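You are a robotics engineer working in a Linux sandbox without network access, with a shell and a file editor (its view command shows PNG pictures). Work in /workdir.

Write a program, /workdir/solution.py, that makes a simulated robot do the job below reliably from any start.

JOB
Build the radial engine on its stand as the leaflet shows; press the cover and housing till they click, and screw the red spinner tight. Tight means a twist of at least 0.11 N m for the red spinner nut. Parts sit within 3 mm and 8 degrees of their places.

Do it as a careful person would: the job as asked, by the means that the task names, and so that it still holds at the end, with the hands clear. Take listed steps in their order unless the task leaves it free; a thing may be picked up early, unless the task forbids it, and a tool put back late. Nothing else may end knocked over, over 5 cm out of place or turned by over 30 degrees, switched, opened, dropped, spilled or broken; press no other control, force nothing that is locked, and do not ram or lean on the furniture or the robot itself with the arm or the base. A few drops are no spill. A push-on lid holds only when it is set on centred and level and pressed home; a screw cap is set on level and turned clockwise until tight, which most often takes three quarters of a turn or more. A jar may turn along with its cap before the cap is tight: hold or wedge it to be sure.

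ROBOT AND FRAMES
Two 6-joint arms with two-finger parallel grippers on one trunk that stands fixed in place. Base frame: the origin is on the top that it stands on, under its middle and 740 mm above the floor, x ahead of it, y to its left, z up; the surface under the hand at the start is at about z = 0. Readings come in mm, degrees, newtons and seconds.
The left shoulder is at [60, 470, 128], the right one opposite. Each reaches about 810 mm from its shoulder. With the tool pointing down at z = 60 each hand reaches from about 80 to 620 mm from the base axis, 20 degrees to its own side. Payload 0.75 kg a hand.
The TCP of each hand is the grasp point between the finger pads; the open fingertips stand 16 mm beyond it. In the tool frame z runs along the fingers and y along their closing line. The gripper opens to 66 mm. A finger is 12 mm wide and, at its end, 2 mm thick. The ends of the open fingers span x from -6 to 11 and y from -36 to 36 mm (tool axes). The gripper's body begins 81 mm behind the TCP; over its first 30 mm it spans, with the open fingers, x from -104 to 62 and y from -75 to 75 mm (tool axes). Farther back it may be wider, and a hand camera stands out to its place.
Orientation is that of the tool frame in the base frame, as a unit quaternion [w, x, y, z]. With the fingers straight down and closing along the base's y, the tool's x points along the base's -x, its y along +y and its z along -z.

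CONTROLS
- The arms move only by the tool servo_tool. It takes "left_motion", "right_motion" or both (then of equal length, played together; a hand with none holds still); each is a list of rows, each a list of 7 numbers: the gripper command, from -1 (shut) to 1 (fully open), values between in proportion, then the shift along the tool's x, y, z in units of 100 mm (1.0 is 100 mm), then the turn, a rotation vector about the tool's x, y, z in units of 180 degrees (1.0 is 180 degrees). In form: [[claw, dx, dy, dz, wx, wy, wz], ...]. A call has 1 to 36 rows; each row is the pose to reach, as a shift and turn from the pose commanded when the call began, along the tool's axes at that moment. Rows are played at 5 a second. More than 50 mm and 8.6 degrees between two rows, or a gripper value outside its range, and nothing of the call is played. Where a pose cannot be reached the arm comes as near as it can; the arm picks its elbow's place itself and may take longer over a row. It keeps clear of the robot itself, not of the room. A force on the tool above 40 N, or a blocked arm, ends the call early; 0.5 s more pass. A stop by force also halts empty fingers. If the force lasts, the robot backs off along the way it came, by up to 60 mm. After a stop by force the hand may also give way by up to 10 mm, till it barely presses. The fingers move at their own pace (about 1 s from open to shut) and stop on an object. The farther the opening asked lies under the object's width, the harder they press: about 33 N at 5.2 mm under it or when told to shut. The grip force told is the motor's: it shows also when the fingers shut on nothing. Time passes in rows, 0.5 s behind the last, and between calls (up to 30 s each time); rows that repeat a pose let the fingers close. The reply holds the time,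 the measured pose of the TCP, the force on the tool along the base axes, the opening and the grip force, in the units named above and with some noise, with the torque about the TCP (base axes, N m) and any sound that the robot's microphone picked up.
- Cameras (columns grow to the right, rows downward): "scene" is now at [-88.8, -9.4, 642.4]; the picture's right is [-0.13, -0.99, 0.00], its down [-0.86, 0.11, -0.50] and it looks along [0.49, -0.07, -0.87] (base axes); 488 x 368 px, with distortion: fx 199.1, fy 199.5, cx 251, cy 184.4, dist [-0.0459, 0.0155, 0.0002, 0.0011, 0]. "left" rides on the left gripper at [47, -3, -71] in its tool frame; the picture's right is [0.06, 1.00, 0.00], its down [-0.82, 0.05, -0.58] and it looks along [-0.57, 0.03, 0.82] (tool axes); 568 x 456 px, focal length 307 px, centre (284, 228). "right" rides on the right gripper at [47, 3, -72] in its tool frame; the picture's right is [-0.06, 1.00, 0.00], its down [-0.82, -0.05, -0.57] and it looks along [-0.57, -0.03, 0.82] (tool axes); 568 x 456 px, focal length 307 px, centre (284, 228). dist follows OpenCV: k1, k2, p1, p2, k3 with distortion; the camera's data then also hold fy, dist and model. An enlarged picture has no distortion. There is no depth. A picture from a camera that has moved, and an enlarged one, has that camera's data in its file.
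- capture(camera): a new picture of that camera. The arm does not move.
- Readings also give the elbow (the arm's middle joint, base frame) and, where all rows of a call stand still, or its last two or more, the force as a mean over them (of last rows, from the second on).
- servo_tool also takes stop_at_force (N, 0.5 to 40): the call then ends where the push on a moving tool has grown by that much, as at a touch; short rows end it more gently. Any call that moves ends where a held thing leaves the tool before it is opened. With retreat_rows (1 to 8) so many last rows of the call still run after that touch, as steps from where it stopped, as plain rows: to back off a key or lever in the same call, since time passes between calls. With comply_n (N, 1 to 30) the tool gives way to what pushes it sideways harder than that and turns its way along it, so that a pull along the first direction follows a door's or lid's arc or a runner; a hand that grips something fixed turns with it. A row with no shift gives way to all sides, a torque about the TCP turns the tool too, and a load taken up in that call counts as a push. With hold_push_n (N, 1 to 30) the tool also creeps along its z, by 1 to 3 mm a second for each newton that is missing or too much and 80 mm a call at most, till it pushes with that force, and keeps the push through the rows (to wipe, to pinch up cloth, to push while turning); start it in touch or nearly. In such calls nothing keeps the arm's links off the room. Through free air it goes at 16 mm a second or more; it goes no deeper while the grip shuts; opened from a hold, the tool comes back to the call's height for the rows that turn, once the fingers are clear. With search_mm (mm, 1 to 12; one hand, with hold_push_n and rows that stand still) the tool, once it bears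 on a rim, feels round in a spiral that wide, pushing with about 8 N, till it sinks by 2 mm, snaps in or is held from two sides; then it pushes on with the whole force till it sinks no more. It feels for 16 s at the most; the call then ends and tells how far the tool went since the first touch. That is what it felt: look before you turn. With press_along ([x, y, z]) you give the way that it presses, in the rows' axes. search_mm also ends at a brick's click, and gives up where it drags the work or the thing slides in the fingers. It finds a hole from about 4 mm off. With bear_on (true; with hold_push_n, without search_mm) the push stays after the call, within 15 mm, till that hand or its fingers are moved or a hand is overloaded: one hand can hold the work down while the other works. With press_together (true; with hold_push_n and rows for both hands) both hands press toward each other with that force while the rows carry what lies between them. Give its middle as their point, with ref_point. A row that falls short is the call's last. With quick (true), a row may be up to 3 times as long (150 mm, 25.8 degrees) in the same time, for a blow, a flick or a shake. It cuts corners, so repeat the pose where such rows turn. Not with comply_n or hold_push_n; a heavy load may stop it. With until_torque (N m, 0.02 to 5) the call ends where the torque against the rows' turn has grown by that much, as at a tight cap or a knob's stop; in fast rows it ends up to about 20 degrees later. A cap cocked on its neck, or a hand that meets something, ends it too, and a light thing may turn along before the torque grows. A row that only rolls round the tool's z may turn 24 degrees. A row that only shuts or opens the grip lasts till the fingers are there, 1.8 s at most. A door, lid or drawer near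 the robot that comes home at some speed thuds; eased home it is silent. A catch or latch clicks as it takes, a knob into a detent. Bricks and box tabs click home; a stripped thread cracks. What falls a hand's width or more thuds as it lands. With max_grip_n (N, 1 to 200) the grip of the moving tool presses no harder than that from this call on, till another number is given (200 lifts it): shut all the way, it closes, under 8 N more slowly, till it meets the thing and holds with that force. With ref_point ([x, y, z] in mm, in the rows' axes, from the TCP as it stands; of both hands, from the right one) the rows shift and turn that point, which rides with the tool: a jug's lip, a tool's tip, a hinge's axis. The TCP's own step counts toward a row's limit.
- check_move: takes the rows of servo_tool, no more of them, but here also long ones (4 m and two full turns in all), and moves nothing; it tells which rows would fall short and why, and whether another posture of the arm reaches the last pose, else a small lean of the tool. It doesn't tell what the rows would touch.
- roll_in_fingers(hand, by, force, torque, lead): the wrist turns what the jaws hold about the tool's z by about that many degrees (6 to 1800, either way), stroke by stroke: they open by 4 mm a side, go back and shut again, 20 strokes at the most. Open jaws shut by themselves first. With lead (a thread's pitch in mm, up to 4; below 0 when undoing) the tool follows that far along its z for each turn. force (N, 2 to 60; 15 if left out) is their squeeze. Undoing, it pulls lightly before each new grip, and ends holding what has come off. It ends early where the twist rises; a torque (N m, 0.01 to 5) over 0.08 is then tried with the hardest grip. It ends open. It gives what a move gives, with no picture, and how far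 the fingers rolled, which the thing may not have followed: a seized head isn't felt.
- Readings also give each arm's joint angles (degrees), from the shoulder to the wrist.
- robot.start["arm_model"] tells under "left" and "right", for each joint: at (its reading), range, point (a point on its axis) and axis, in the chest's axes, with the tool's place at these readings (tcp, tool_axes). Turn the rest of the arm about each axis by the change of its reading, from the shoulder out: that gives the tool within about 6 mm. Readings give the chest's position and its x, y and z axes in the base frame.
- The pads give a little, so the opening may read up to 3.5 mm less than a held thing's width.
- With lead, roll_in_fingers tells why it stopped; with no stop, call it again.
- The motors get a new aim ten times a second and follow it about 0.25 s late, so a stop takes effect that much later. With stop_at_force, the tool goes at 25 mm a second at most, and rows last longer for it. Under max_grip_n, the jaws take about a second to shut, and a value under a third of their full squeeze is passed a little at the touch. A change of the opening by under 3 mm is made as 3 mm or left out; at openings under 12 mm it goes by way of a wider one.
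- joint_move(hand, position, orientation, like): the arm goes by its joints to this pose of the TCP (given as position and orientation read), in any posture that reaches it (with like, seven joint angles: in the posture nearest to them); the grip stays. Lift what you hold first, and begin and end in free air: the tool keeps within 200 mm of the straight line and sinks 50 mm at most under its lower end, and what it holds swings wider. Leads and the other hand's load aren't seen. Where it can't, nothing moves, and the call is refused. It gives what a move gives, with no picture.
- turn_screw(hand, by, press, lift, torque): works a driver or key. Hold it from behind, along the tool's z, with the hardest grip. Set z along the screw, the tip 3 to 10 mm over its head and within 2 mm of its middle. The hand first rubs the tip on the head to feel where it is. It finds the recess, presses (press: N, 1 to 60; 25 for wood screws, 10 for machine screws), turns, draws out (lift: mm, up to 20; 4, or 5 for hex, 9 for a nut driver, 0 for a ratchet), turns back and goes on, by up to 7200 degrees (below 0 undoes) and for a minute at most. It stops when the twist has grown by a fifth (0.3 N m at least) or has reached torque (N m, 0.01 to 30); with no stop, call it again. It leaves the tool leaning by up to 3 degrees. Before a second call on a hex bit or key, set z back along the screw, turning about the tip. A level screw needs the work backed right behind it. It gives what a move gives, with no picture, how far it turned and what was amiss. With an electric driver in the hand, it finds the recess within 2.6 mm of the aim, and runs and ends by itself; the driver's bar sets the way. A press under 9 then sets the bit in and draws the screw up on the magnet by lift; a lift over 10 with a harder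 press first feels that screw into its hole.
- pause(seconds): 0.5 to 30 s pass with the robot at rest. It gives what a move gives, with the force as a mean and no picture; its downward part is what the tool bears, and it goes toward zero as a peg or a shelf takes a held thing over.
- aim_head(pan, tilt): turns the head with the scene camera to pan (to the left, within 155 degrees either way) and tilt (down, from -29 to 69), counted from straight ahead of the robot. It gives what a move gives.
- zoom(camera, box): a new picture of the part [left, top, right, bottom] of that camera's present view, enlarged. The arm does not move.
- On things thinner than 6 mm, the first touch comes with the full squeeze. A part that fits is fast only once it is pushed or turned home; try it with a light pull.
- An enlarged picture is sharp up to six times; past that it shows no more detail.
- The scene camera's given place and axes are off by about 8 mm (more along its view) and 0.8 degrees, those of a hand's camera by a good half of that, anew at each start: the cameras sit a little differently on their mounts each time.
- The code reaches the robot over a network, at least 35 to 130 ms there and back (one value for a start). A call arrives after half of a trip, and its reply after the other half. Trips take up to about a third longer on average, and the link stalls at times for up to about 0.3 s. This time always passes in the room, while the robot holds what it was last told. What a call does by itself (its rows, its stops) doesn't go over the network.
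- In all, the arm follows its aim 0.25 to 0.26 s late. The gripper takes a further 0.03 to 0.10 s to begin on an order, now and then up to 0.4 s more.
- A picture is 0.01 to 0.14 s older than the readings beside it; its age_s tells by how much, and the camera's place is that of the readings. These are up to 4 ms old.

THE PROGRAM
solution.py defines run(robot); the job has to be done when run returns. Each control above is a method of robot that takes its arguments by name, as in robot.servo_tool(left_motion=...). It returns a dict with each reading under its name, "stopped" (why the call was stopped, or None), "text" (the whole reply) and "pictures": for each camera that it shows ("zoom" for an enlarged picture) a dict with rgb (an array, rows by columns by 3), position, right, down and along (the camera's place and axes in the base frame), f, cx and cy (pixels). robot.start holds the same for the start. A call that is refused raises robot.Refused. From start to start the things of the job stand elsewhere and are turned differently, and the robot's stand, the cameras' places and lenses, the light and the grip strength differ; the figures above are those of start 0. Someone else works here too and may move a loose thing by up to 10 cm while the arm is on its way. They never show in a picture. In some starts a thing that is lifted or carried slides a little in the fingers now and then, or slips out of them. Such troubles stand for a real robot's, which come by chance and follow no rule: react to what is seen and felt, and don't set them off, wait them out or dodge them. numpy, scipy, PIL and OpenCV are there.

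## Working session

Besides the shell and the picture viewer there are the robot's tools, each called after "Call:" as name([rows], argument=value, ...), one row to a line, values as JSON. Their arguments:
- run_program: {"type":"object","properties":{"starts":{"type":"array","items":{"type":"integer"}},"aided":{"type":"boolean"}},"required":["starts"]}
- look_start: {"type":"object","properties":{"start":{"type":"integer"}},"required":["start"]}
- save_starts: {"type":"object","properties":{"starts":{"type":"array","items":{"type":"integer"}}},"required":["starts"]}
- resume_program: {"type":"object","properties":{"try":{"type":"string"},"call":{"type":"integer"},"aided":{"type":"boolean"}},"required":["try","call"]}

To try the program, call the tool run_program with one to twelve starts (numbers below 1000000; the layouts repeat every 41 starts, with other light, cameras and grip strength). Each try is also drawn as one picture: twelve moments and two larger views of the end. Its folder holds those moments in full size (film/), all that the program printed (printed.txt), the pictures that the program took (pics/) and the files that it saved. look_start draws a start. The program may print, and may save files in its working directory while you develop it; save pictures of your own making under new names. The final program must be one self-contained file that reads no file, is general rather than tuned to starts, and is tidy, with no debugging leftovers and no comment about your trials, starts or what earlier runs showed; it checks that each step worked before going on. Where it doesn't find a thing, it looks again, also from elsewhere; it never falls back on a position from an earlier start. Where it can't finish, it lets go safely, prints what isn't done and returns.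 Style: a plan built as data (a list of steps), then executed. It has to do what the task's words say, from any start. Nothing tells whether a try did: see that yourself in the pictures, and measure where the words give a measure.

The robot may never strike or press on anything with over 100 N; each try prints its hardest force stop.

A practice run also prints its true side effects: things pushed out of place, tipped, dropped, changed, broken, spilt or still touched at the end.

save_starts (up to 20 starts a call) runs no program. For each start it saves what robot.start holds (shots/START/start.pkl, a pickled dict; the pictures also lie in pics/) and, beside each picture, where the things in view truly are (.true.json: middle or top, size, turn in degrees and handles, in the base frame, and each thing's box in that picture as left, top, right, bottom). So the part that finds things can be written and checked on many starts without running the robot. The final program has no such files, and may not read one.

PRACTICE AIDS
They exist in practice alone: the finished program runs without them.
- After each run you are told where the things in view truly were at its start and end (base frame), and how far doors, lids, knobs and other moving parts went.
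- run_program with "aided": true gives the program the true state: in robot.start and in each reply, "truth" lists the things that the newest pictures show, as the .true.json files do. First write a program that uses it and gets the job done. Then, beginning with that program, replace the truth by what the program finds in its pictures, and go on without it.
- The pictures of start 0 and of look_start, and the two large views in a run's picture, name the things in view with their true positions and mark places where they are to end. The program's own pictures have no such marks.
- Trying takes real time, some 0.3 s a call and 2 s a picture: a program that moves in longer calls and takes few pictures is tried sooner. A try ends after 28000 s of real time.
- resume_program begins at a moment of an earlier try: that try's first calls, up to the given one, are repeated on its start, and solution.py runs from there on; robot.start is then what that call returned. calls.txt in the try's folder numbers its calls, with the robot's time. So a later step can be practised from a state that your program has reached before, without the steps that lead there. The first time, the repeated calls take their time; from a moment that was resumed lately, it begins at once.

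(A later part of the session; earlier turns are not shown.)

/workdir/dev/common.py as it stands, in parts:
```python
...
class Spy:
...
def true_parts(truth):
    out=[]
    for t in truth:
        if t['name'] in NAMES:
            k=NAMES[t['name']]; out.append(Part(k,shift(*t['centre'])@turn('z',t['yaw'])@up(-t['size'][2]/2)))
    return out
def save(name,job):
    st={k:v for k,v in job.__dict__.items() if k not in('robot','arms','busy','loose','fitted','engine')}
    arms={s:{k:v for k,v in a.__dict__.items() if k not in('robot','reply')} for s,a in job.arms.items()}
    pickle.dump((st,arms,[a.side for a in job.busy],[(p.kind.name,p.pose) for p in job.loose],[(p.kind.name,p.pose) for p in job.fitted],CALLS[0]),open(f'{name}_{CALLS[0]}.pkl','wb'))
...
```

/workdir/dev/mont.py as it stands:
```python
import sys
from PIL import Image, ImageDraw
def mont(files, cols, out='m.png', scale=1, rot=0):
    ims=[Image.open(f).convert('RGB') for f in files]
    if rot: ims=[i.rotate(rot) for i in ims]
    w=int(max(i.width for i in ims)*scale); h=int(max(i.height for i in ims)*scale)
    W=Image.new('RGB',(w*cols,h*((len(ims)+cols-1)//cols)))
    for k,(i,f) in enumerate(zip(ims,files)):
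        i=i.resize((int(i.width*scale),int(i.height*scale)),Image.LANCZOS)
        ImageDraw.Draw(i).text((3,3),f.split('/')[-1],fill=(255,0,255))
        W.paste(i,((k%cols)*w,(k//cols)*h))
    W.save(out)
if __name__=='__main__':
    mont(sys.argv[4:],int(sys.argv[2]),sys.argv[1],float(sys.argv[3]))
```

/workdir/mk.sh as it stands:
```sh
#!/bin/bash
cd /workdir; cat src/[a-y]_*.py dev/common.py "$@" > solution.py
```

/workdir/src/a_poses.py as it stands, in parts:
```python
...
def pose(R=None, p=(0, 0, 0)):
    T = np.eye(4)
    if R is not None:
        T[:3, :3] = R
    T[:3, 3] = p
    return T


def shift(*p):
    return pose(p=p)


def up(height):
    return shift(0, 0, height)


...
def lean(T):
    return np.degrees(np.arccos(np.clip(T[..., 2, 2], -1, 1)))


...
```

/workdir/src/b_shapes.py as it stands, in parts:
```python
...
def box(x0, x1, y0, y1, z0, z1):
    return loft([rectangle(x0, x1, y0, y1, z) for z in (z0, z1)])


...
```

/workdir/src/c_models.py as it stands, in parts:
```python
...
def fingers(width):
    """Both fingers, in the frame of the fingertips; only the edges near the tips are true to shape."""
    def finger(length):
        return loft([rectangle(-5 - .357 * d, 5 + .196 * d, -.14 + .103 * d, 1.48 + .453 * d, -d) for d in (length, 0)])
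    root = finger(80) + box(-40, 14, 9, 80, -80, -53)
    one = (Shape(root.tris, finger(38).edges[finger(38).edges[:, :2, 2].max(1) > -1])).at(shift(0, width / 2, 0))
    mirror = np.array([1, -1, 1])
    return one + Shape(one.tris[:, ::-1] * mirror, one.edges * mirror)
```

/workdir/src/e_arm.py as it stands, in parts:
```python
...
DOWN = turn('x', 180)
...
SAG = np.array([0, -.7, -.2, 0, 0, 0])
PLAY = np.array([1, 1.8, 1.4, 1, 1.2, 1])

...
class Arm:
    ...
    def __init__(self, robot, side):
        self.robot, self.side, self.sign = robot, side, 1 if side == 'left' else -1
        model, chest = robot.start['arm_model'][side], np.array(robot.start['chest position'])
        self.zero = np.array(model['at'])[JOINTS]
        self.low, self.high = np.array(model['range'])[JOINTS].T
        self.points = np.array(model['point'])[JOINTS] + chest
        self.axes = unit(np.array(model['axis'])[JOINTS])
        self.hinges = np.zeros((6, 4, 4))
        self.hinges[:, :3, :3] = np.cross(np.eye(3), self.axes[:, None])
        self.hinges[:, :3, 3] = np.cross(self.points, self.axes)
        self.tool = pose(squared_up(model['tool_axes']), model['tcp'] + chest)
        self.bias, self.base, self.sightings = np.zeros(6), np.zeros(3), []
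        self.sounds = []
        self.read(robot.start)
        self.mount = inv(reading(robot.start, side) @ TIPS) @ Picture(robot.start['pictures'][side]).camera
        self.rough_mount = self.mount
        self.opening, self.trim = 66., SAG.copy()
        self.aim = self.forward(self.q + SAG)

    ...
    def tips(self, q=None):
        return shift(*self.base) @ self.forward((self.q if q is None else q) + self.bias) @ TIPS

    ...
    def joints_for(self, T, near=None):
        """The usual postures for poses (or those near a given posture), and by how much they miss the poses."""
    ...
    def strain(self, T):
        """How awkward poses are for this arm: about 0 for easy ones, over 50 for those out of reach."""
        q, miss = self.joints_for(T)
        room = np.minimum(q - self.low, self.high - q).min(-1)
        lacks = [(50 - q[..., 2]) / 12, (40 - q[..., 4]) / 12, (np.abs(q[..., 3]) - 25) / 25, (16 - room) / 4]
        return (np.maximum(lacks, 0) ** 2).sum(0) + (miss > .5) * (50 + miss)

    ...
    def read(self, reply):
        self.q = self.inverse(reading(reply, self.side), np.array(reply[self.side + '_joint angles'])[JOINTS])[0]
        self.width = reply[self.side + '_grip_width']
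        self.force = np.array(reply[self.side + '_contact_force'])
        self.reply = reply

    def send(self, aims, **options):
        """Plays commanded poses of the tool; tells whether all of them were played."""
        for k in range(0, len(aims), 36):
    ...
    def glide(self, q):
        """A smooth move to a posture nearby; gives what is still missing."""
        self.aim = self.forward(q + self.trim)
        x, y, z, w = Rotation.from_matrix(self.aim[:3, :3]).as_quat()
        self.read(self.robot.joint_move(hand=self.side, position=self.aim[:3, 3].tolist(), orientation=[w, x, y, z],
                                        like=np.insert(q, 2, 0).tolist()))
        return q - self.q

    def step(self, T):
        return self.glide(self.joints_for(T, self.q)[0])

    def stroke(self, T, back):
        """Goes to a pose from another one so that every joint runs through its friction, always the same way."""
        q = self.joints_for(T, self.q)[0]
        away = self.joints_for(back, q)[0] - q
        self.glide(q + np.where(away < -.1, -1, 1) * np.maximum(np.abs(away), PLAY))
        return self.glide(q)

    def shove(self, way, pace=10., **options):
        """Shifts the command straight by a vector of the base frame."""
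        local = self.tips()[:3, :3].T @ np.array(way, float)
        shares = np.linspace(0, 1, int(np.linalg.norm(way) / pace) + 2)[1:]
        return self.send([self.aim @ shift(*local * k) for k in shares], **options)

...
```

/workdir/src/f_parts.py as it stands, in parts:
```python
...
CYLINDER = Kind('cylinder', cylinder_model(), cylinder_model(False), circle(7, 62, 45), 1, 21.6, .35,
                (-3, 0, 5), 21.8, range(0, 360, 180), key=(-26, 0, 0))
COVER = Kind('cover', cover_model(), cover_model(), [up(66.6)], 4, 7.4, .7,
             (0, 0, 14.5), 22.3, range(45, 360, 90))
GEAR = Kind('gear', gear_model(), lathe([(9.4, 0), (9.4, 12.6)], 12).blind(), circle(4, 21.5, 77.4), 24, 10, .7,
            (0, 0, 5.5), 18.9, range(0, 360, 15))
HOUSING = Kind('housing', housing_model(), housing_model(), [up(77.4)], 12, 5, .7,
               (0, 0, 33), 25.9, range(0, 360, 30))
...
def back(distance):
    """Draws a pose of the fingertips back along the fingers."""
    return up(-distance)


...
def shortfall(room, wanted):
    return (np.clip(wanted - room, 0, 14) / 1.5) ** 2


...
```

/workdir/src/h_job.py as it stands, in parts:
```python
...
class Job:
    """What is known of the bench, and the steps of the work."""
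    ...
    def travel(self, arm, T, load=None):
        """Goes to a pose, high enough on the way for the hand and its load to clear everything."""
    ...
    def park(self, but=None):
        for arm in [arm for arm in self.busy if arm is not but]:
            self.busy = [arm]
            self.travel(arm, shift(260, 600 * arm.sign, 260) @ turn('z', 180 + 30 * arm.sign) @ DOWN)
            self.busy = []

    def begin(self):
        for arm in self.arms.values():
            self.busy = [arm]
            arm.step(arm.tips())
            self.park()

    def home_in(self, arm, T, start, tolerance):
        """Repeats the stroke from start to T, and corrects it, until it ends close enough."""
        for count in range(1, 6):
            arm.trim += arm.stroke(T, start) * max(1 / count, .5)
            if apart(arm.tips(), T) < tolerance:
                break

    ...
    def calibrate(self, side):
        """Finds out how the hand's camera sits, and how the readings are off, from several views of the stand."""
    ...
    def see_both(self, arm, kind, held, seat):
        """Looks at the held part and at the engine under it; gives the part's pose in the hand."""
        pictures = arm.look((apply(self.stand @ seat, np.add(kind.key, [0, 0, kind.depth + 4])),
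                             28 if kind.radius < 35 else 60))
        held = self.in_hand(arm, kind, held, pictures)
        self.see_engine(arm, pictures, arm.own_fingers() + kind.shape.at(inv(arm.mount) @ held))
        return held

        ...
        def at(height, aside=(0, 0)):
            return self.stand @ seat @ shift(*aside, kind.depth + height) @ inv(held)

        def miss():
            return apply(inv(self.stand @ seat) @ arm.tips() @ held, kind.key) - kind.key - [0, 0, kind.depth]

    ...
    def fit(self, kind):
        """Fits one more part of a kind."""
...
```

```bash
cd /workdir && cat src/h_job.py dev/common.py dev/x10.py dev/lib.py
```

```text
# ---------------------------------------------------------------- the job

FAIR = .5


class Job:
    """What is known of the bench, and the steps of the work."""

    def __init__(self, robot):
        self.robot = robot
        self.arms = {side: Arm(robot, side) for side in ('left', 'right')}
        self.busy = list(self.arms.values())
        self.stand = None
        self.loose, self.fitted = [], []
        self.engine, self.engine_points = STAND, STAND.points()

    # ------------------------------------------------------------ getting about

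    def travel(self, arm, T, load=None):
        """Goes to a pose, high enough on the way for the hand and its load to clear everything."""
        self.park(but=arm)
        self.busy = [arm]
        goal, miss = arm.joints_for(T)
        if miss > 8:
            raise Trouble(f'the {arm.side} arm does not reach there')
        postures = np.linspace(arm.q, goal, 16)
        path = arm.tips(postures)
        need = np.full(len(path), 85.)
        if self.stand is not None:
            points = apply(self.stand, self.engine_points)
            distance = np.linalg.norm(points[:, :2] - path[:, None, :2, 3], axis=2)
            above = np.select([distance < 55 + (load.radius if load else 0), distance < 160], [12, -30], -999)
            need = np.maximum(need, (points[:, 2] + above).max(1))
        need = np.max([need, np.r_[need[1:], 0], np.r_[0, need[:-1]]], 0) + (load.hold[2] + 3 if load else 0)
        path[:, 2, 3] = np.maximum(path[:, 2, 3], need)
        if not arm.follow([*arm.joints_for(path, postures)[0], postures[-1]]):
            raise Trouble(f'the {arm.side} arm was held up on its way')

    def park(self, but=None):
        for arm in [arm for arm in self.busy if arm is not but]:
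            self.busy = [arm]
            self.travel(arm, shift(260, 600 * arm.sign, 260) @ turn('z', 180 + 30 * arm.sign) @ DOWN)
            self.busy = []

    def begin(self):
        for arm in self.arms.values():
            self.busy = [arm]
            arm.step(arm.tips())
            self.park()

    def home_in(self, arm, T, start, tolerance):
        """Repeats the stroke from start to T, and corrects it, until it ends close enough."""
        for count in range(1, 6):
            arm.trim += arm.stroke(T, start) * max(1 / count, .5)
            if apart(arm.tips(), T) < tolerance:
                break

    # ------------------------------------------------------------ looking

    def calibrate(self, side):
        """Finds out how the hand's camera sits, and how the readings are off, from several views of the stand."""
        arm = self.arms[side]
        self.travel(arm, shift(270, 250 * arm.sign, 170) @ turn('z', 180 - 45 * arm.sign) @ DOWN)
        pictures, shape, given = arm.look((apply(arm.tips(), [0, 0, -5]), 32)), fingers(arm.width), inv(arm.mount)
        seen = pictures[0].search(shape, given, (6, 4, 6, .4, .4, .4), blurs=(13, 13, 9, 9, 5, 5, 3, 3))[1]
        arm.rough_mount = arm.mount = inv(refine(pictures, shape, seen, (6, 6, 6, .4, .4, .4), prior=given)[1])
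        for distance, way, slant in ((230, 0, 10), (220, -80, 0), (200, -140, 0), (200, 0, 30), (190, 40, 10), (220, 100, 0)):
            self.travel(arm, arm.viewpoint(apply(self.stand, [0, 0, 55]), distance, way * arm.sign, slant))
            pictures, cover = arm.look(), arm.own_fingers()
            seen = pictures[0].slide(STAND, inv(arm.camera()) @ self.stand, 70, cover, 5)[1]
            seen = pictures[0].search(STAND, seen, (3, 3, 6, 3, 3, 4), cover)[1]
            share, seen = refine(pictures, STAND, seen, (20, 20, 20, 9, 9, 9), cover)
            if share > FAIR:
                arm.calibrate(seen, self.stand)
        if len(arm.sightings) < 3:
            raise Trouble(f'the {side} hand does not see the stand')

    def sight(self, arm, pictures, kind, T, spread, cover):
        """Where a part is that is thought to be near T, or None."""
        given = inv(arm.camera()) @ T
        share, seen = refine(pictures, kind.shape, pictures[0].search(kind.shape, given, spread, cover)[1],
                             (9, 9, 9, 5, 5, 9), cover)
        return arm.camera() @ seen if share > FAIR else None

    def locate(self, arm, part):
        """Takes a close look at a loose part."""
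        kind = part.kind
        pictures, cover = arm.look((apply(part.pose, kind.middle), min(kind.radius, 50) + 18)), arm.own_fingers()
        rough = arm.camera() @ pictures[0].slide(kind.shape, inv(arm.camera()) @ part.pose, 36, cover)[1]
        found = self.sight(arm, pictures, kind, rough, (2, 2, 3, 4, 4, 6), cover)
        if found is None:
            raise Trouble(f'the {kind.name} is not where it was')
        part.pose = found

    def in_hand(self, arm, kind, held, pictures):
        """The pose of the held part, seen from the fingertips."""
        found = None
        if abs(arm.width - kind.width + 1.3) < 3.5:
            found = self.sight(arm, pictures, kind, arm.tips() @ held, (2, 1.5, 2, 3, 5, 4), arm.own_fingers())
        if found is None:
            raise Trouble(f'the {kind.name} is not held properly')
        return inv(arm.tips()) @ found

    def see_engine(self, arm, pictures, cover):
        """Brings the pose of the stand up to date, as this arm sees it."""
        given = inv(arm.camera()) @ self.stand
        seen = pictures[0].search(self.engine, given, (2, 2, 2, .7, .7, 1), cover)[1]
        share, seen = refine(pictures, self.engine, seen, (5, 5, 5, 1, 1, 3), cover)
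        if share < FAIR - .1:
            raise Trouble('the stand cannot be made out')
        self.stand = arm.camera() @ seen

    def see_both(self, arm, kind, held, seat):
        """Looks at the held part and at the engine under it; gives the part's pose in the hand."""
        pictures = arm.look((apply(self.stand @ seat, np.add(kind.key, [0, 0, kind.depth + 4])),
                             28 if kind.radius < 35 else 60))
        held = self.in_hand(arm, kind, held, pictures)
        self.see_engine(arm, pictures, arm.own_fingers() + kind.shape.at(inv(arm.mount) @ held))
        return held

    # ------------------------------------------------------------ choosing

    def obstacles(self, but=None):
        return np.concatenate([apply(self.stand, self.engine_points)]
                              + [part.points() for part in self.loose if part is not but])

    def pick_costs(self, arm, kind, wanted, obstacles):
        """How awkward it is to take a part, or to put it down, with the fingertips at these poses."""
        at = off_the_board(wanted, kind.width + 12)
        return (arm.strain(at) + arm.strain(at @ back(50)) + np.linalg.norm((at - wanted)[:, :3, 3], axis=1) ** 2 / 4
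                + shortfall(clearance(at, obstacles, kind.width, kind.width + 10), 5) + (lean(at @ DOWN) / 25) ** 2)

    def seat_costs(self, arm, kind, at):
        """How awkward it is to fit a part with the fingertips at these poses."""
        room = clearance(at, apply(self.stand, self.engine_points), kind.width, kind.width + 3)
        return arm.strain(at) + arm.strain(up(kind.depth + 18) @ at) + shortfall(room, 2.5) + (lean(at @ DOWN) / 25) ** 2

    def free_seats(self, kind):
        return [seat for seat in kind.seats if not any(apart(seat, part.pose) < 5 for part in self.fitted)]

    def choose(self, kind):
        """The part to fit next, its place, the arm and the grasp, and what that costs."""
        parts, seats = [part for part in self.loose if part.kind is kind], self.free_seats(kind)
        if not parts:
            raise Trouble(f'no loose {kind.name} is in sight')
        arms = list(self.arms.values())
        picks = np.array([[self.pick_costs(arm, kind, part.pose @ kind.grasps, self.obstacles(but=part))
                           for arm in arms] for part in parts])
        places = np.array([[self.seat_costs(arm, kind, self.stand @ seat @ kind.grasps).reshape(kind.ways, -1).min(0)
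                            for arm in arms] for seat in seats])
        costs = picks[:, None] + np.tile(places, kind.ways)
        best = costs.min((2, 3))
        i, j = min(zip(*linear_sum_assignment(np.minimum(best, 30))), key=lambda pair: best[pair])
        a, g = np.unravel_index(costs[i, j].argmin(), costs[i, j].shape)
        return parts[i], seats[j], arms[a], g, best[i, j]

    # ------------------------------------------------------------ handling

    def pick(self, arm, part, grasp):
        """Takes a loose part and lifts it; gives its pose in the hand."""
        kind = part.kind
        room = clearance(part.pose @ grasp, self.obstacles(but=part), kind.width, kind.width)
        arm.opening = kind.width + np.clip(2 * room - 8, 8, 18)
        self.travel(arm, part.pose @ grasp @ back(50))
        before = part.pose
        self.locate(arm, part)
        spin = -heading(inv(before) @ part.pose) if kind.ways > 4 else 0
        at = off_the_board(part.pose @ turn('z', spin) @ grasp, arm.opening)
        above = max(kind.height - kind.hold[2], 12) + 4
        self.home_in(arm, at @ back(above), at @ back(above + 20), 1.5)
        arm.step(at)
        if apart(arm.tips(), at) > 5:
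            raise Trouble(f'the fingers do not get round the {kind.name}')
        held = inv(arm.tips()) @ part.pose
        arm.grip(0)
        arm.step(up(45) @ at)
        held = self.in_hand(arm, kind, held, arm.look((apply(arm.tips() @ held, kind.middle), min(kind.radius, 50) + 8)))
        self.loose.remove(part)
        return held

    def insert(self, arm, kind, held, seat):
        """Lowers the held part onto the mouth of its place until it slips in; gives its pose in the hand."""
        def at(height, aside=(0, 0)):
            return self.stand @ seat @ shift(*aside, kind.depth + height) @ inv(held)

        def miss():
            return apply(inv(self.stand @ seat) @ arm.tips() @ held, kind.key) - kind.key - [0, 0, kind.depth]

        self.travel(arm, at(18), kind)
        self.home_in(arm, at(6), at(24), 1.5)
        for attempt in range(8):
            held = self.see_both(arm, kind, held, seat)
            self.home_in(arm, at(3), at(21), 1)
            aside = np.zeros(2)
            for count in range(10):
                arm.stroke(at(0, aside), at(18, aside))
                if np.linalg.norm(miss()[:2]) < kind.slack * (1 + count / 10):
                    break
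                aside -= .5 * miss()[:2]
            arm.step(at(-4, aside))
            if miss()[2] < -2.2:
                arm.step(at(-kind.depth - 1.5, aside))
                held = self.see_both(arm, kind, held, seat)
                return held
            arm.step(at(1, aside))
        raise Trouble(f'the {kind.name} does not find its way in')

    def let_go(self, arm, kind):
        arm.grip(kind.width + 9)
        arm.step(arm.tips() @ back(25))
        arm.step(arm.tips() @ back(25))

    def fit(self, kind):
        """Fits one more part of a kind."""
        part, seat, arm, g, cost = self.choose(kind)
        held = self.pick(arm, part, kind.grasps[g])
        seat = seat @ kind.turns[self.seat_costs(arm, kind, self.stand @ seat @ kind.turns @ inv(held)).argmin()]
        held = self.insert(arm, kind, held, seat)
        self.let_go(arm, kind)
        pictures = arm.look()
        self.see_engine(arm, pictures, arm.own_fingers() + kind.plain.at(inv(arm.camera()) @ self.stand @ seat))
        found = self.sight(arm, pictures, kind, self.stand @ seat, (1, 1, 2, 2, 2, 2),
                           arm.own_fingers() + self.engine.at(inv(arm.camera()) @ self.stand))
        if found is not None: print('  FITTED', untwist(inv(self.stand @ seat) @ found))
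        self.fitted.append(Part(kind, seat))
        self.engine += kind.plain.at(seat)
        self.engine_points = self.engine.points()


import pickle,time,os,sys,functools
np.set_printoptions(precision=2,suppress=True,linewidth=200)
def draw(pic,shape,T,cover=None,scale=1,col=(0,255,0),im=None,gamma=.7):
    if im is None:
        im=cv2.resize(pic.rgb,None,fx=scale,fy=scale,interpolation=cv2.INTER_CUBIC); im=(255*(im/255.)**gamma).astype(np.uint8)
    if shape is None: return im
    P,D=pic.outline(shape,T,cover,gap=5/scale)
    for u in pic.project(apply(T,P))*scale: cv2.circle(im,(int(u[0]*8-4),int(u[1]*8-4)),4,col,-1,cv2.LINE_AA,3)
    return im
CALLS=[0]; LAST={}
def _name(shape):
    for k in KINDS:
        if shape is k.shape: return k.name
    return 'fingers' if len(shape.tris)<100 else 'stand'
_refine=refine
def refine(pictures,shape,T,spread,cover=None,*a,**k):
    share,T1=_refine(pictures,shape,T,spread,cover,*a,**k)
    who=sys._getframe(1).f_code.co_name
    if who not in QUIET:
        print(f'   [{CALLS[0]}] {who} {_name(shape)} {share:.2f}')
        if LAST.get('pic') is not pictures[0]: LAST.update(pic=pictures[0],ims=[draw(p,None,None) for p in pictures],n=0)
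        for p,im in zip(pictures,LAST['ims']): draw(p,shape,T1,cover,1,((0,255,0),(255,0,255),(0,255,255))[LAST['n']%3],im)
        LAST['n']+=1; cv2.imwrite(f'd{CALLS[0]:04d}.jpg',np.hstack([cv2.resize(i,tuple(pictures[0].size)) for i in LAST['ims']])[:,:,::-1],[1,80])
    return share,T1
QUIET=['detect','verify']
class Spy:
    def __init__(s,robot): s.r=robot; s.start=robot.start; s.Refused=robot.Refused; s.truth=robot.start.get('truth')
    def __getattr__(s,n):
        def call(**k):
            CALLS[0]+=1; rep=getattr(s.r,n)(**k)
            if rep.get('truth') and n=='capture': s.truth=rep['truth']
            odd=[l for l in rep['text'].split('\n') if l and not l.startswith(('left_','right_','chest','head','t:','left joints','right joints'))] if n not in('capture','zoom') else []
            if odd: print(f'   [{CALLS[0]}] {n} SAYS',odd)
            return rep
        return call
def trace(cls,name,fmt=None):
    f=getattr(cls,name)
    @functools.wraps(f)
    def g(self,*a,**k):
        r=f(self,*a,**k); fmt(self,a,r); return r
    setattr(cls,name,g)
def _mv(name):
    def f(arm,a,r):
        fr=sys._getframe(2); L=fr.f_locals
        if 'miss' in L and callable(L['miss']): print(f'   [{CALLS[0]}] {name} miss',L['miss'](),'F',arm.force)
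        elif VERBOSE: print(f'   [{CALLS[0]}] {name} {fr.f_code.co_name}',untwist(inv(a[0])@arm.tips()),arm.trim)
    return f
VERBOSE=False
trace(Arm,'stroke',_mv('stroke')); trace(Arm,'step',_mv('step'))
trace(Arm,'grip',lambda arm,a,r: print(f'   [{CALLS[0]}] grip',a,arm.width))
trace(Job,'choose',lambda j,a,r: print(f'[{CALLS[0]}] t={r[2].reply["t"]} CHOOSE',a[0].name,untwist(r[0].pose),'seat',round(float(heading(r[1]))),r[2].side,'grasp',a[0].headings[r[3]//len(a[0].tilts)],a[0].tilts[r[3]%len(a[0].tilts)],'cost',round(r[4],1)))
trace(Job,'in_hand',lambda j,a,r: print('   held',untwist(inv(r)@DOWN),'change',untwist(inv(a[2])@r)))
trace(Job,'see_both',lambda j,a,r: print('   both: stand',untwist(j.stand),'rel',untwist(inv(j.stand@a[3]@shift(*a[1].key))@a[0].tips()@r@shift(*a[1].key))-[0,0,a[1].depth,0,0,0]))
trace(Job,'calibrate',lambda j,a,r: print('   calibrated',a,j.arms[a[0]].bias,j.arms[a[0]].base,untwist(j.arms[a[0]].mount@inv(j.arms[a[0]].rough_mount))))
NAMES={'finned cylinder':CYLINDER,'planet gear':GEAR,'crankcase cover':COVER,'blue gear housing':HOUSING,'wooden propeller':PROPELLER,'red spinner nut':SPINNER}
def true_parts(truth):
    out=[]
    for t in truth:
        if t['name'] in NAMES:
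            k=NAMES[t['name']]; out.append(Part(k,shift(*t['centre'])@turn('z',t['yaw'])@up(-t['size'][2]/2)))
    return out
def save(name,job):
    st={k:v for k,v in job.__dict__.items() if k not in('robot','arms','busy','loose','fitted','engine')}
    arms={s:{k:v for k,v in a.__dict__.items() if k not in('robot','reply')} for s,a in job.arms.items()}
    pickle.dump((st,arms,[a.side for a in job.busy],[(p.kind.name,p.pose) for p in job.loose],[(p.kind.name,p.pose) for p in job.fitted],CALLS[0]),open(f'{name}_{CALLS[0]}.pkl','wb'))
def load(robot,path):
    st,arms,busy,loose,fitted,CALLS[0]=pickle.load(open(path,'rb')); job=Job.__new__(Job); job.__dict__.update(st); job.robot=robot; job.arms={}
    for s,d in arms.items():
        a=job.arms[s]=Arm.__new__(Arm); a.__dict__.update(d); a.robot=robot; a.reply=robot.start
    K={k.name:k for k in KINDS}; job.busy=[job.arms[s] for s in busy]; job.loose=[Part(K[n],T) for n,T in loose]; job.fitted=[Part(K[n],T) for n,T in fitted]
    job.engine=sum([STAND]+[p.kind.plain.at(p.pose) for p in job.fitted]); return job
def run(robot):
    t0=time.time(); robot=Spy(robot); job=Job(robot); job.begin(); robot.aim_head(pan=0,tilt=56); robot.capture(camera='scene')
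    job.stand=shift(370.3,15.1,0); job.loose=true_parts(robot.truth); print(len(job.loose))
    job.calibrate('right'); job.calibrate('left'); save('s',job)
    for k in range(7):
        job.fit(CYLINDER); save('s',job); print('real',time.time()-t0)
import glob,pickle,sys,json,time
for _f in sorted(glob.glob('/workdir/src/[a-y]_*.py')):
    exec(compile(open(_f).read(),_f,'exec'))
np.set_printoptions(precision=2,suppress=True,linewidth=200)
def loadpic(path):
    j=json.load(open(path.replace('.png','.json'))); j['rgb']=cv2.imread(path)[:,:,::-1].copy(); return Picture(j)
def draw(pic,shape,T,cover=None,scale=1,col=(0,255,0),im=None,gamma=.7):
    if im is None:
        im=cv2.resize(pic.rgb,None,fx=scale,fy=scale,interpolation=cv2.INTER_CUBIC); im=(255*(im/255.)**gamma).astype(np.uint8)
    if shape is None: return im
    P,D=pic.outline(shape,T,cover,gap=3.5/scale)
    for u in pic.project(apply(T,P))*scale: cv2.circle(im,(int(u[0]*8-4),int(u[1]*8-4)),4,col,-1,cv2.LINE_AA,3)
    return im
def tile(ims,cols,out='/workdir/m.png'):
    h=max(i.shape[0] for i in ims); w=max(i.shape[1] for i in ims)
    W=np.zeros((h*((len(ims)+cols-1)//cols),w*cols,3),np.uint8)
    for k,i in enumerate(ims): W[k//cols*h:k//cols*h+i.shape[0],k%cols*w:k%cols*w+i.shape[1]]=i
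    cv2.imwrite(out,W[:,:,::-1])
def bundle(fn,par,free,views,reaches,camw=(.3,.5)):
    """views: [picture, pose]; fits the model's numbers and every view's pose"""
    par=dict(par); Ts=[v[1] for v in views]; T0=list(Ts)
    for R in reaches:
        sh=fn(**par); obs=[]; a,b=sh.edges[:,0],sh.edges[:,1]; L=np.linalg.norm(b-a,axis=1)+1e-9; U=(b-a)/L[:,None]
        for (pic,_),T in zip(views,Ts):
            P,D=pic.outline(sh,T,None,3)
            k=np.array([np.argmin(np.linalg.norm(p-a,axis=1)+np.linalg.norm(p-b,axis=1)-L+(1-U@d)) for p,d in zip(P,D)])
            t=np.linalg.norm(P-a[k],axis=1)/L[k]
            uv,n=pic.normals(T,P,D); wh,sc=pic.crossings(uv,n,int(R+.99)); j=(sc*np.exp(-.5*(wh/R*1.3)**2)).argmax(1); ar=np.arange(len(j)); ok=sc[ar,j]>.3
            obs.append((pic,k[ok],t[ok],(uv+n*wh[ar,j][:,None])[ok],n[ok],np.sqrt(sc[ar,j][ok])))
        cache={}; x0=np.r_[[par[k] for k in free],np.zeros(6*len(views))]
        def f(x):
            key=tuple(x[:len(free)])
            if key not in cache: cache[key]=fn(**{**par,**dict(zip(free,x))}).edges
            e=cache[key]; xc=x[len(free):].reshape(-1,6); res=[]; pr=[]
            for (pic,k,t,tg,n,w),T,Tz,c in zip(obs,Ts,T0,xc):
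                res.append(((pic.project(apply(T@twist(c),e[k,0]+(e[k,1]-e[k,0])*t[:,None]))-tg)*n).sum(1)*w)
                pr.append(untwist(inv(Tz)@T@twist(c))*np.repeat(camw,3))
            r=np.concatenate(res); c=max(.4,R/4); r=np.sign(r)*c*np.sqrt(np.log1p((r/c)**2))
            return np.r_[r,np.ravel(pr),.3*(x-x0)[:len(free)]]
        o=least_squares(f,x0,max_nfev=8,x_scale='jac')
        par.update(zip(free,o.x)); Ts=[T@twist(c) for T,c in zip(Ts,o.x[len(free):].reshape(-1,6))]
    sd=np.sqrt(np.diag(np.linalg.pinv(o.jac.T@o.jac)))
    print('rms',np.sqrt((o.fun**2).mean()).round(3),len(o.fun)); print(', '.join(f'{k}={par[k]:.2f}({s:.2f})' for k,s in zip(free,sd)))
    return par,Ts
```

```bash
cd /workdir && python3 - <<'E'
import re
p='src/e_arm.py'; s=open(p).read()
s=s.replace("PLAY = np.array([1, 1.8, 1.4, 1, 1.2, 1])","RUN_UP = np.array([.9, -2.4, -1.4, .9, 1.3, 1])")
s=s.replace('''    def stroke(self, T, back):
        """Goes to a pose from another one so that every joint runs through its friction, always the same way."""
        q = self.joints_for(T, self.q)[0]
        away = self.joints_for(back, q)[0] - q
        self.glide(q + np.where(away < -.1, -1, 1) * np.maximum(np.abs(away), PLAY))
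        return self.glide(q)
''','''    def stroke(self, T):
        """Comes down on a pose so that every joint runs through its friction, always the same way."""
        q = self.joints_for(T, self.q)[0]
        self.glide(q + RUN_UP)
        return self.glide(q)
''')
s=s.replace('''        self.reply = reply

''','''        self.reply = reply
        self.clicks += 'click' in reply.get('text', '')

''')
s=s.replace("        self.sounds = []\n","        self.clicks = 0\n")
open(p,'w').write(s)
p='src/c_models.py'; s=open(p).read()
s=s.replace("box(-40, 14, 9, 80, -80, -53)","box(-40, 16, 9, 80, -80, -48)")
open(p,'w').write(s)
p='src/h_job.py'; s=open(p).read()
s=s.replace('''    def home_in(self, arm, T, start, tolerance):
        """Repeats the stroke from start to T, and corrects it, until it ends close enough."""
        for count in range(1, 6):
            arm.trim += arm.stroke(T, start) * max(1 / count, .5)''','''    def home_in(self, arm, T, tolerance):
        """Repeats the stroke to a pose, and corrects it, until it ends close enough."""
        for count in range(1, 6):
            arm.trim += arm.stroke(T) * max(1 / count, .5)''')
s=s.replace("self.home_in(arm, at @ back(above), at @ back(above + 20), 1.5)","self.home_in(arm, up(above) @ at, 1.5)")
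s=s.replace("self.travel(arm, part.pose @ grasp @ back(50))","self.travel(arm, up(50) @ part.pose @ grasp)")
s=s.replace("arm.strain(at @ back(50))","arm.strain(up(50) @ at)")
s=s.replace("self.home_in(arm, at(6), at(24), 1.5)","self.home_in(arm, at(8), 1.5)")
s=s.replace("self.home_in(arm, at(3), at(21), 1)","self.home_in(arm, at(4), 1)")
s=s.replace("arm.stroke(at(0, aside), at(18, aside))","arm.stroke(at(0, aside))")
s=s.replace('''        arm.step(arm.tips() @ back(25))
        arm.step(arm.tips() @ back(25))''','''        arm.step(up(25) @ arm.tips())
        arm.step(up(25) @ arm.tips())''')
s=s.replace('''        return arm.strain(at) + arm.strain(up(kind.depth + 18) @ at) + shortfall(room, 2.5) + (lean(at @ DOWN) / 25) ** 2
''','''        return arm.strain(at) + arm.strain(up(kind.depth + 18) @ at) + shortfall(room, 2.5) + (lean(at @ DOWN) / 25) ** 2
''')
open(p,'w').write(s)
E
grep -n "sound" runs/018_start1/printed.txt | head; grep -rn "SAYS" runs/018_start1/printed.txt | head; tail -5 runs/018_start1/calls.txt | cut -c1-300; cat runs/018_start1/printed.txt | head -60
```

```text
322 326.5 s joint_move
323 327.3 s joint_move
324 328.1 s joint_move
325 328.2 s capture
326 328.3 s zoom
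15
   [9] calibrate fingers 0.93
   [11] calibrate stand 0.76
   [13] calibrate stand 0.80
   [15] calibrate stand 0.77
   [17] calibrate stand 0.70
   [19] calibrate stand 0.75
   [21] calibrate stand 0.81
   calibrated ('right',) [ 0.59  0.5  -0.16 -2.78 -0.53 -1.9 ] [-4.96  3.54  0.3 ] [-0.15 -0.12 -0.02  0.04  0.33 -0.01]
   [25] calibrate fingers 0.93
   [27] calibrate stand 0.77
   [29] calibrate stand 0.79
   [31] calibrate stand 0.78
   [33] calibrate stand 0.69
   [35] calibrate stand 0.77
   [37] calibrate stand 0.80
   calibrated ('left',) [-0.96 -0.21 -0.21  4.5   0.25 -2.57] [4.06 6.64 0.34] [-0.31 -0.12  0.01  0.1   0.35  0.06]
[37] t=56.4 CHOOSE cylinder [509.  403.    4.5   0.    0.  176. ] seat 103 left grasp 0 0 cost 0.0
   [40] sight cylinder 0.76
   [46] grip (0,) 20.3
   [49] sight cylinder 0.72
   held [-2.44 -0.06  3.76  0.12 -0.43 -0.13] change [-0.58 -0.85  1.19 -0.1   0.26 -0.21]
   [54] sight cylinder 0.77
   held [-2.49 -0.08  3.7   0.03 -0.37 -0.12] change [ 0.06  0.03  0.06  0.08 -0.06 -0.01]
   [54] see_engine stand 0.51
   both: stand [370.86  15.41   0.31   0.71   0.06   0.35] rel [ 1.4  -0.22  4.57  0.61  0.66 -0.39]
   [58] stroke miss [-0.01  0.25 -0.04] F [ 0.6 -1.5  2.4]
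   [59] step miss [ 0.49 -0.14 -4.29] F [ 1.  -0.6  3.5]
   [60] step miss [  0.4   -0.37 -22.03] F [-0.2 -1.6  5.1]
   [62] sight cylinder 0.69
   held [-2.44 -0.09  3.74 -0.09 -0.55 -0.16] change [-0.06  0.02 -0.04  0.12  0.17  0.04]
   [62] see_engine stand 0.40
   both: stand [371.02  15.04  -0.02   0.15  -0.05  -0.09] rel [  0.29  -0.01 -21.3   -0.19  -0.39   0.13]
   [63] grip (30.8,) 31.3
   [66] see_engine stand 0.64
   [66] sight cylinder 0.69
  FITTED [ 0.14 -0.11  0.31  0.03  0.21  0.24]
real 83.78297781944275
[66] t=81.5 CHOOSE cylinder [398.  163.    5.5   0.    0.  144. ] seat 154 left grasp 0 0 cost 0.0
   [69] sight cylinder 0.76
   [73] grip (0,) 20.3
   [76] sight cylinder 0.72
   held [-2.58 -0.1   3.95 -0.14 -0.18 -0.04] change [-0.57 -0.68  0.97 -0.04  0.11 -0.33]
   [81] sight cylinder 0.76
   held [-2.57 -0.09  3.96 -0.13 -0.19 -0.04] change [-0.02 -0.   -0.01 -0.01  0.01 -0.  ]
   [81] see_engine stand 0.59
   both: stand [370.87  15.79  -0.61   0.56  -0.06   0.2 ] rel [-0.25  0.42  5.36  0.01 -0.03 -0.34]
   [85] stroke miss [0.44 0.09 0.38] F [ 0.1 -1.   3.6]
   [87] stroke miss [0.27 0.85 0.59] F [ 0.1 -2.   5.7]
   [89] stroke miss [-0.41 -0.4  -0.04] F [-0.7 -1.2  2.7]
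   [91] stroke miss [-0.32  0.2  -0.05] F [-0.2 -1.2  2. ]
   [92] step miss [-0.06  0.11 -0.75] F [ 1.4 -4.4 10.9]
   [93] step miss [-0.06  0.11 -0.85] F [ 0.3 -0.5  3.2]
   [95] sight cylinder 0.77
   held [-2.5  -0.11  3.89 -0.31 -0.97 -0.09] change [-0.12  0.03  0.04  0.18  0.78  0.05]
   [95] see_engine stand 0.60
   both: stand [370.89  15.58  -0.45   0.14   0.02   0.1 ] rel [-0.21  0.46 -0.54 -0.23  0.64 -0.1 ]
   [99] stroke miss [ 0.03 -0.11 -0.15] F [ 0.2 -1.   2.3]
   [100] step miss [-0.21 -0.34 -3.28] F [ 0.4 -1.9  2.3]
   [101] step miss [ -0.26  -0.41 -21.53] F [ 0.5 -1.9  6.2]
```

```bash
cd /workdir && python3 - <<'E'
p='src/h_job.py'; s=open(p).read()
s=s.replace('''        return arm.strain(at) + arm.strain(up(kind.depth + 18) @ at) + shortfall(room, 2.5) + (lean(at @ DOWN) / 25) ** 2
''','''        outside = np.linalg.norm((at @ arm.mount - self.stand)[:, :2, 3], axis=1)
        return (arm.strain(at) + arm.strain(up(kind.depth + 18) @ at) + shortfall(room, 2.5)
                + (lean(at @ DOWN) / 25) ** 2 + np.minimum(outside / 80, 1.3) ** 4)
''')
s=s.replace('''                arm.step(at(-kind.depth - 1.5, aside))
                held = self.see_both(arm, kind, held, seat)
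''','''                arm.step(at(-kind.depth - 1.5, aside))
                held = self.see_both(arm, kind, held, seat)
                if kind in (COVER, HOUSING):
                    for k in range(8):
                        arm.shove([0, 0, -2]); print('   press', miss(), arm.force, arm.clicks)
                        if 'click' in arm.reply['text']: break
                    held = self.see_both(arm, kind, held, seat)
                    arm.step(arm.tips())
''')
open(p,'w').write(s)
E
cat > dev/x11.py <<'E'
def refresh(job):
    job.park(); job.robot.capture(camera='scene'); job.loose=[p for p in true_parts(job.robot.truth) if np.hypot(*(p.pose-job.stand)[:2,3])>100 or p.pose[2,3]<30]
def attempt(job,kind):
    for k in range(2):
        try: job.fit(kind); save('s',job); return True
        except Trouble as e:
            print('TROUBLE',e)
            if 'not where' not in str(e): return False
            refresh(job)
def run(robot):
    t0=time.time(); robot=Spy(robot); job=Job(robot); job.begin(); robot.aim_head(pan=0,tilt=56)
    job.stand=shift(370.3,15.1,0); refresh(job); print(len(job.loose))
    job.calibrate('right'); job.calibrate('left'); save('s',job)
    for kind in [CYLINDER]*7+[COVER]+[GEAR]*4+[HOUSING]:
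        if not attempt(job,kind): break
        print('real',time.time()-t0)
E
./mk.sh dev/x11.py; python3 -c "import solution"
```

```text
(no output)
```

Call:
run_program(starts=[2], aided=true)

```text
start 2: the program ran to its end; ended at 144 s after 129 calls; force stops 0; side effects: radial cylinder is still touched; picture: runs/019_start2/film.png
truly, at the start (base frame, mm): finned cylinder middle [517.0, 390.0, 17.0], turned 165.0 degrees; finned cylinder middle [437.0, 355.0, 18.0], turned 93.0 degrees; finned cylinder middle [436.0, 231.0, 18.0], turned -16.0 degrees; finned cylinder middle [471.0, 284.0, 18.0], turned -25.0 degrees; finned cylinder middle [325.0, 306.0, 18.0], turned 59.0 degrees; finned cylinder middle [387.0, 171.0, 18.0], turned -47.0 degrees; finned cylinder middle [245.0, 377.0, 18.0], turned 38.0 degrees; planet gear middle [484.0, -105.0, 12.0], turned -162.0 degrees; planet gear middle [516.0, -236.0, 12.0], turned 149.0 degrees; planet gear middle [350.0, -405.0, 12.0], turned -73.0 degrees; wooden propeller middle [212.0, -173.0, 12.0], turned -40.0 degrees; crankcase cover middle [445.0, -190.0, 18.0], turned -90.0 degrees; blue gear housing middle [438.0, -427.0, 35.0], turned 80.0 degrees; red spinner nut middle [194.0, -5.0, 21.0], turned 106.0 degrees; engine stand middle [372.0, 15.0, 40.0], turned -90.0 degrees; cream work board middle [355.0, 15.0, 3.0], turned -90.0 degrees
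truly, at the end (base frame, mm): finned cylinder middle [517.0, 390.0, 17.0], turned 165.0 degrees; finned cylinder middle [437.0, 355.0, 18.0], turned 93.0 degrees; finned cylinder middle [357.0, 74.0, 88.0], turned 103.0 degrees; finned cylinder middle [327.0, 7.0, 58.0], turned -161.0 degrees; finned cylinder middle [334.0, 60.0, 58.0], turned 147.0 degrees; finned cylinder middle [387.0, 171.0, 18.0], turned -47.0 degrees; finned cylinder middle [245.0, 377.0, 18.0], turned 38.0 degrees; planet gear middle [484.0, -105.0, 12.0], turned -162.0 degrees; planet gear middle [350.0, -405.0, 12.0], turned -73.0 degrees; wooden propeller middle [212.0, -173.0, 12.0], turned -40.0 degrees; crankcase cover middle [445.0, -190.0, 18.0], turned -90.0 degrees; blue gear housing middle [438.0, -427.0, 35.0], turned 80.0 degrees; red spinner nut middle [194.0, -5.0, 21.0], turned 106.0 degrees; engine stand middle [388.0, 27.0, 40.0], turned -97.0 degrees; cream work board middle [355.0, 15.0, 3.0], turned -90.0 degrees; grass pack middle [241.0, -655.0, 12.0], turned -91.0 degrees
  [67] sight cylinder 0.64
   held [  -2.67   -0.06    4.43    0.71    0.41 -179.85] change [-0.12 -0.   -0.04 -0.06  0.46  0.07]
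   [67] see_engine stand 0.70
   both: stand [369.66  14.67   0.02   0.19   0.13  -0.09] rel [ -0.09   0.23 -21.63  -0.01   0.39   0.18]
   [68] grip (30.8,) 31.3
   [71] see_engine stand 0.72
   [71] sight cylinder 0.72
  FITTED [-0.74  0.21  0.52 -0.41  0.88 -0.1 ]
real 80.80080819129944
[71] t=89.2 CHOOSE cylinder [471.  284.    5.5   0.    0.  -25. ] seat -154 left grasp 180 0 cost 0.0
   [74] sight cylinder 0.78
   [78] grip (0,) 20.1
   [81] sight cylinder 0.73
   held [  -5.6    -0.1     3.1    -1.27   -0.19 -179.7 ] change [ 2.33  0.69  2.18  0.1  -0.44 -0.11]
   [90] sight cylinder 0.67
   held [  -5.55   -0.11    3.01   -1.19   -0.19 -179.77] change [-0.05  0.01  0.08  0.    0.05  0.07]
   [90] see_engine stand 0.51
   both: stand [369.8   14.09   0.88   0.41   0.21  -0.14] rel [ 0.15 -0.88  8.61  0.56  0.17  0.1 ]
   [98] stroke miss [-0.15  0.02  0.56] F [ 1.  -2.   2.8]
   [99] step miss [-0.57  0.01 -1.34] F [ 3.1 -5.9  9.5]
   [100] step miss [-0.52 -0.82 -1.57] F [-3.6  5.9  1.1]
   [102] sight cylinder 0.69
   held [  -5.33   -0.12    2.87   -0.48   -0.31 -179.84] change [-0.25  0.03  0.09  0.07  0.45  0.07]
   [102] see_engine stand 0.71
   both: stand [370.14  14.32   0.     0.22   0.05   0.1 ] rel [-0.44 -0.63 -0.35 -0.12  0.42 -0.03]
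   [106] stroke miss [ 0.21 -0.13 -0.13] F [-0.4 -2.9  2.3]
   [107] step miss [-0.21 -0.17 -4.29] F [-0.5 -2.6  2.4]
   [108] step miss [  0.1    0.44 -21.29] F [ 1.9 -4.6  9.9]
   [110] sight cylinder 0.63
   held [  -5.42   -0.11    2.99   -0.29   -0.44 -179.93] change [ 0.08 -0.   -0.13  0.09  0.12  0.09]
   [110] see_engine stand 0.65
   both: stand [369.95  13.69   0.04   0.14   0.06  -0.02] rel [ -0.22   0.04 -21.43  -0.08   0.18  -0.04]
   [111] grip (30.8,) 31.3
   [114] see_engine stand 0.76
   [114] sight cylinder 0.72
  FITTED [-0.62 -0.01  0.55  0.09  0.59 -0.26]
real 122.98067355155945
[114] t=127.5 CHOOSE cylinder [436.  231.    5.5   0.    0.  -16. ] seat 103 left grasp 180 0 cost 0.0
   [117] sight cylinder 0.76
   [121] grip (0,) 20.1
   [124] sight cylinder 0.71
   held [  -3.36   -0.04    4.38   -0.41    0.56 -179.97] change [ 0.28  0.64  1.03 -0.19 -0.17 -0.41]
   [129] sight cylinder 0.68
   held [  -3.3    -0.03    4.29   -0.28    0.75 -180.  ] change [-0.07 -0.02  0.09 -0.12  0.08  0.03]
   [129] see_engine stand 0.12
TROUBLE the stand cannot be made out
```

```bash
cd /workdir && ls runs/019_start2/ runs/019_start2/film; sed -n 108,130p runs/019_start2/calls.txt; grep -n SAYS runs/019_start2/printed.txt | cut -c1-200
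```

```text
runs/019_start2/:
calls.txt
d0009.jpg
d0011.jpg
d0013.jpg
d0015.jpg
d0017.jpg
d0019.jpg
d0021.jpg
d0025.jpg
d0027.jpg
d0029.jpg
d0031.jpg
d0033.jpg
d0035.jpg
d0037.jpg
d0040.jpg
d0049.jpg
d0057.jpg
d0067.jpg
d0071.jpg
d0074.jpg
d0081.jpg
d0090.jpg
d0102.jpg
d0110.jpg
d0114.jpg
d0117.jpg
d0124.jpg
d0129.jpg
film
film.png
pics
printed.txt
s_114.pkl
s_37.pkl
s_71.pkl
solution.py

runs/019_start2/film:
00_0s.png
01_10s.png
02_21s.png
03_36s.png
04_46s.png
05_59s.png
06_80s.png
07_95s.png
08_106s.png
09_119s.png
10_133s.png
11_144s.png
108 123.9 s joint_move
109 124.0 s capture
110 124.0 s zoom
111 125.8 s servo_tool
112 126.6 s joint_move
113 127.5 s joint_move
114 127.5 s capture
115 132.5 s servo_tool
116 132.6 s capture
117 132.6 s zoom
118 133.7 s joint_move
119 134.4 s joint_move
120 135.3 s joint_move
121 136.8 s servo_tool
122 137.7 s joint_move
123 137.8 s capture
124 137.9 s zoom
125 142.3 s servo_tool
126 143.1 s joint_move
127 143.8 s joint_move
128 143.9 s capture
129 144.0 s zoom
```

View /workdir/runs/019_start2/film.png

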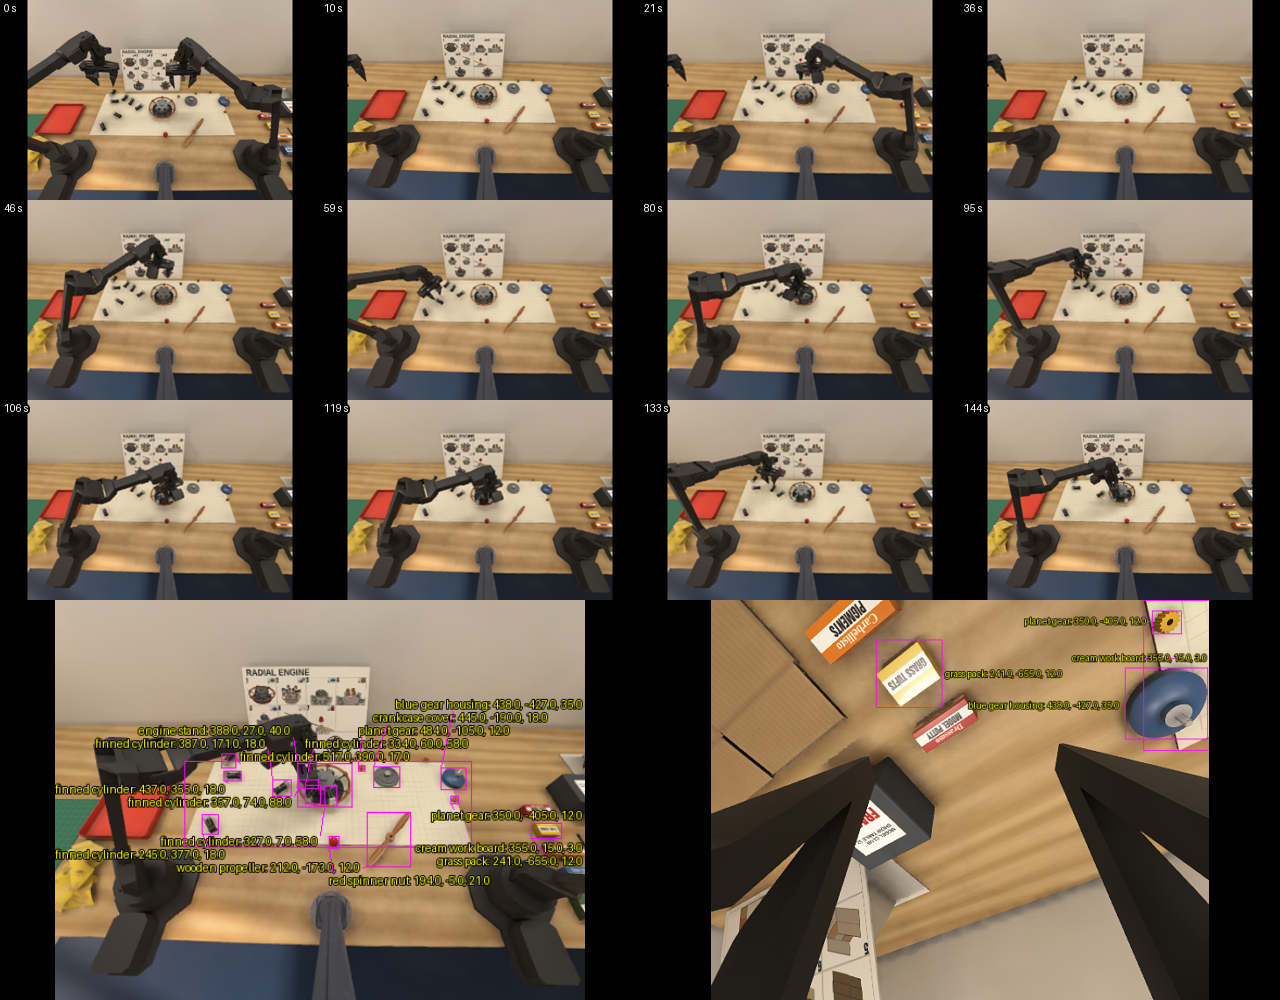

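```bash
cd /workdir && rm -f m.png; python3 dev/mont.py m.png 2 .7 runs/019_start2/d0110.jpg runs/019_start2/d0114.jpg runs/019_start2/d0124.jpg runs/019_start2/d0129.jpg
```

```text
(no output)
```

View /workdir/m.png

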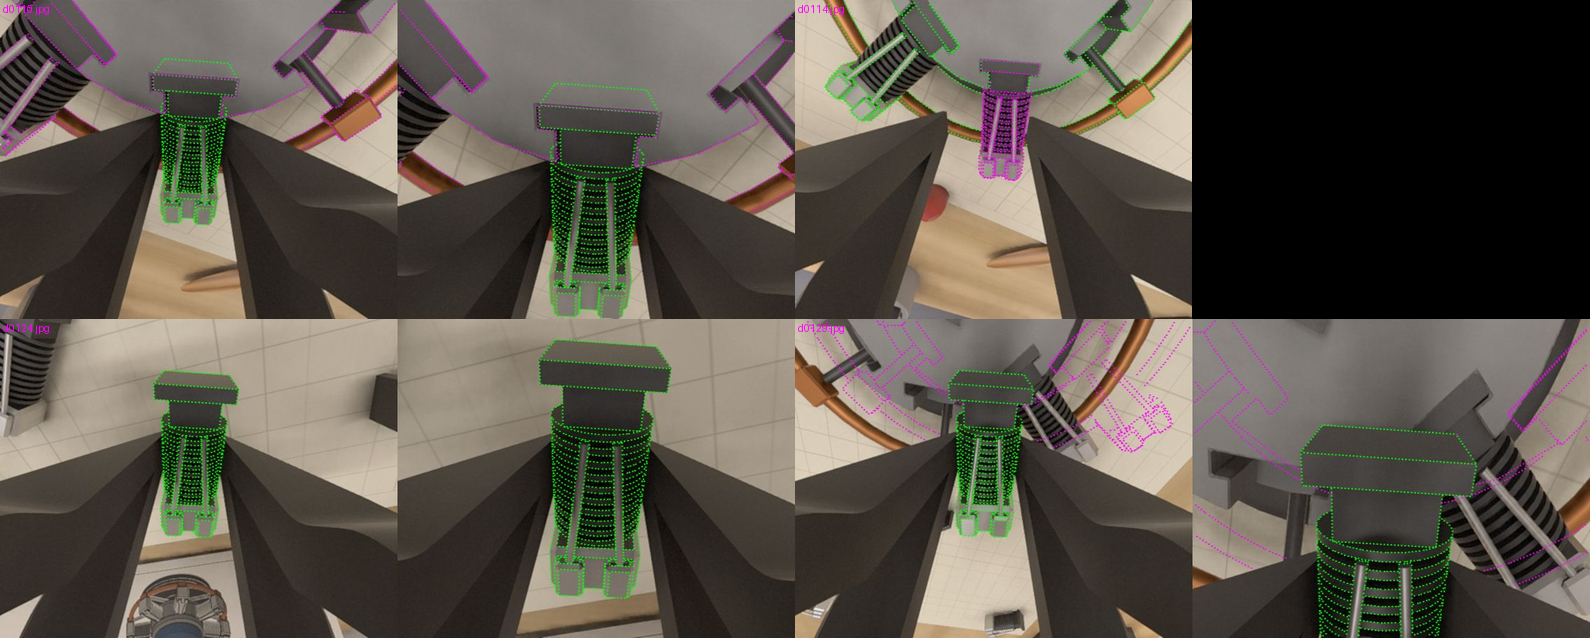

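```bash
cd /workdir && rm -f m.png; python3 - <<'E'
import cv2,numpy as np
ims=[cv2.resize(cv2.imread(f'runs/019_start2/film/{n}.png')[130:250,200:340],None,fx=3,fy=3,interpolation=cv2.INTER_CUBIC) for n in ('05_59s','07_95s','10_133s','11_144s')]
cv2.imwrite('m.png',np.hstack(ims))
E
```

```text
(no output)
```

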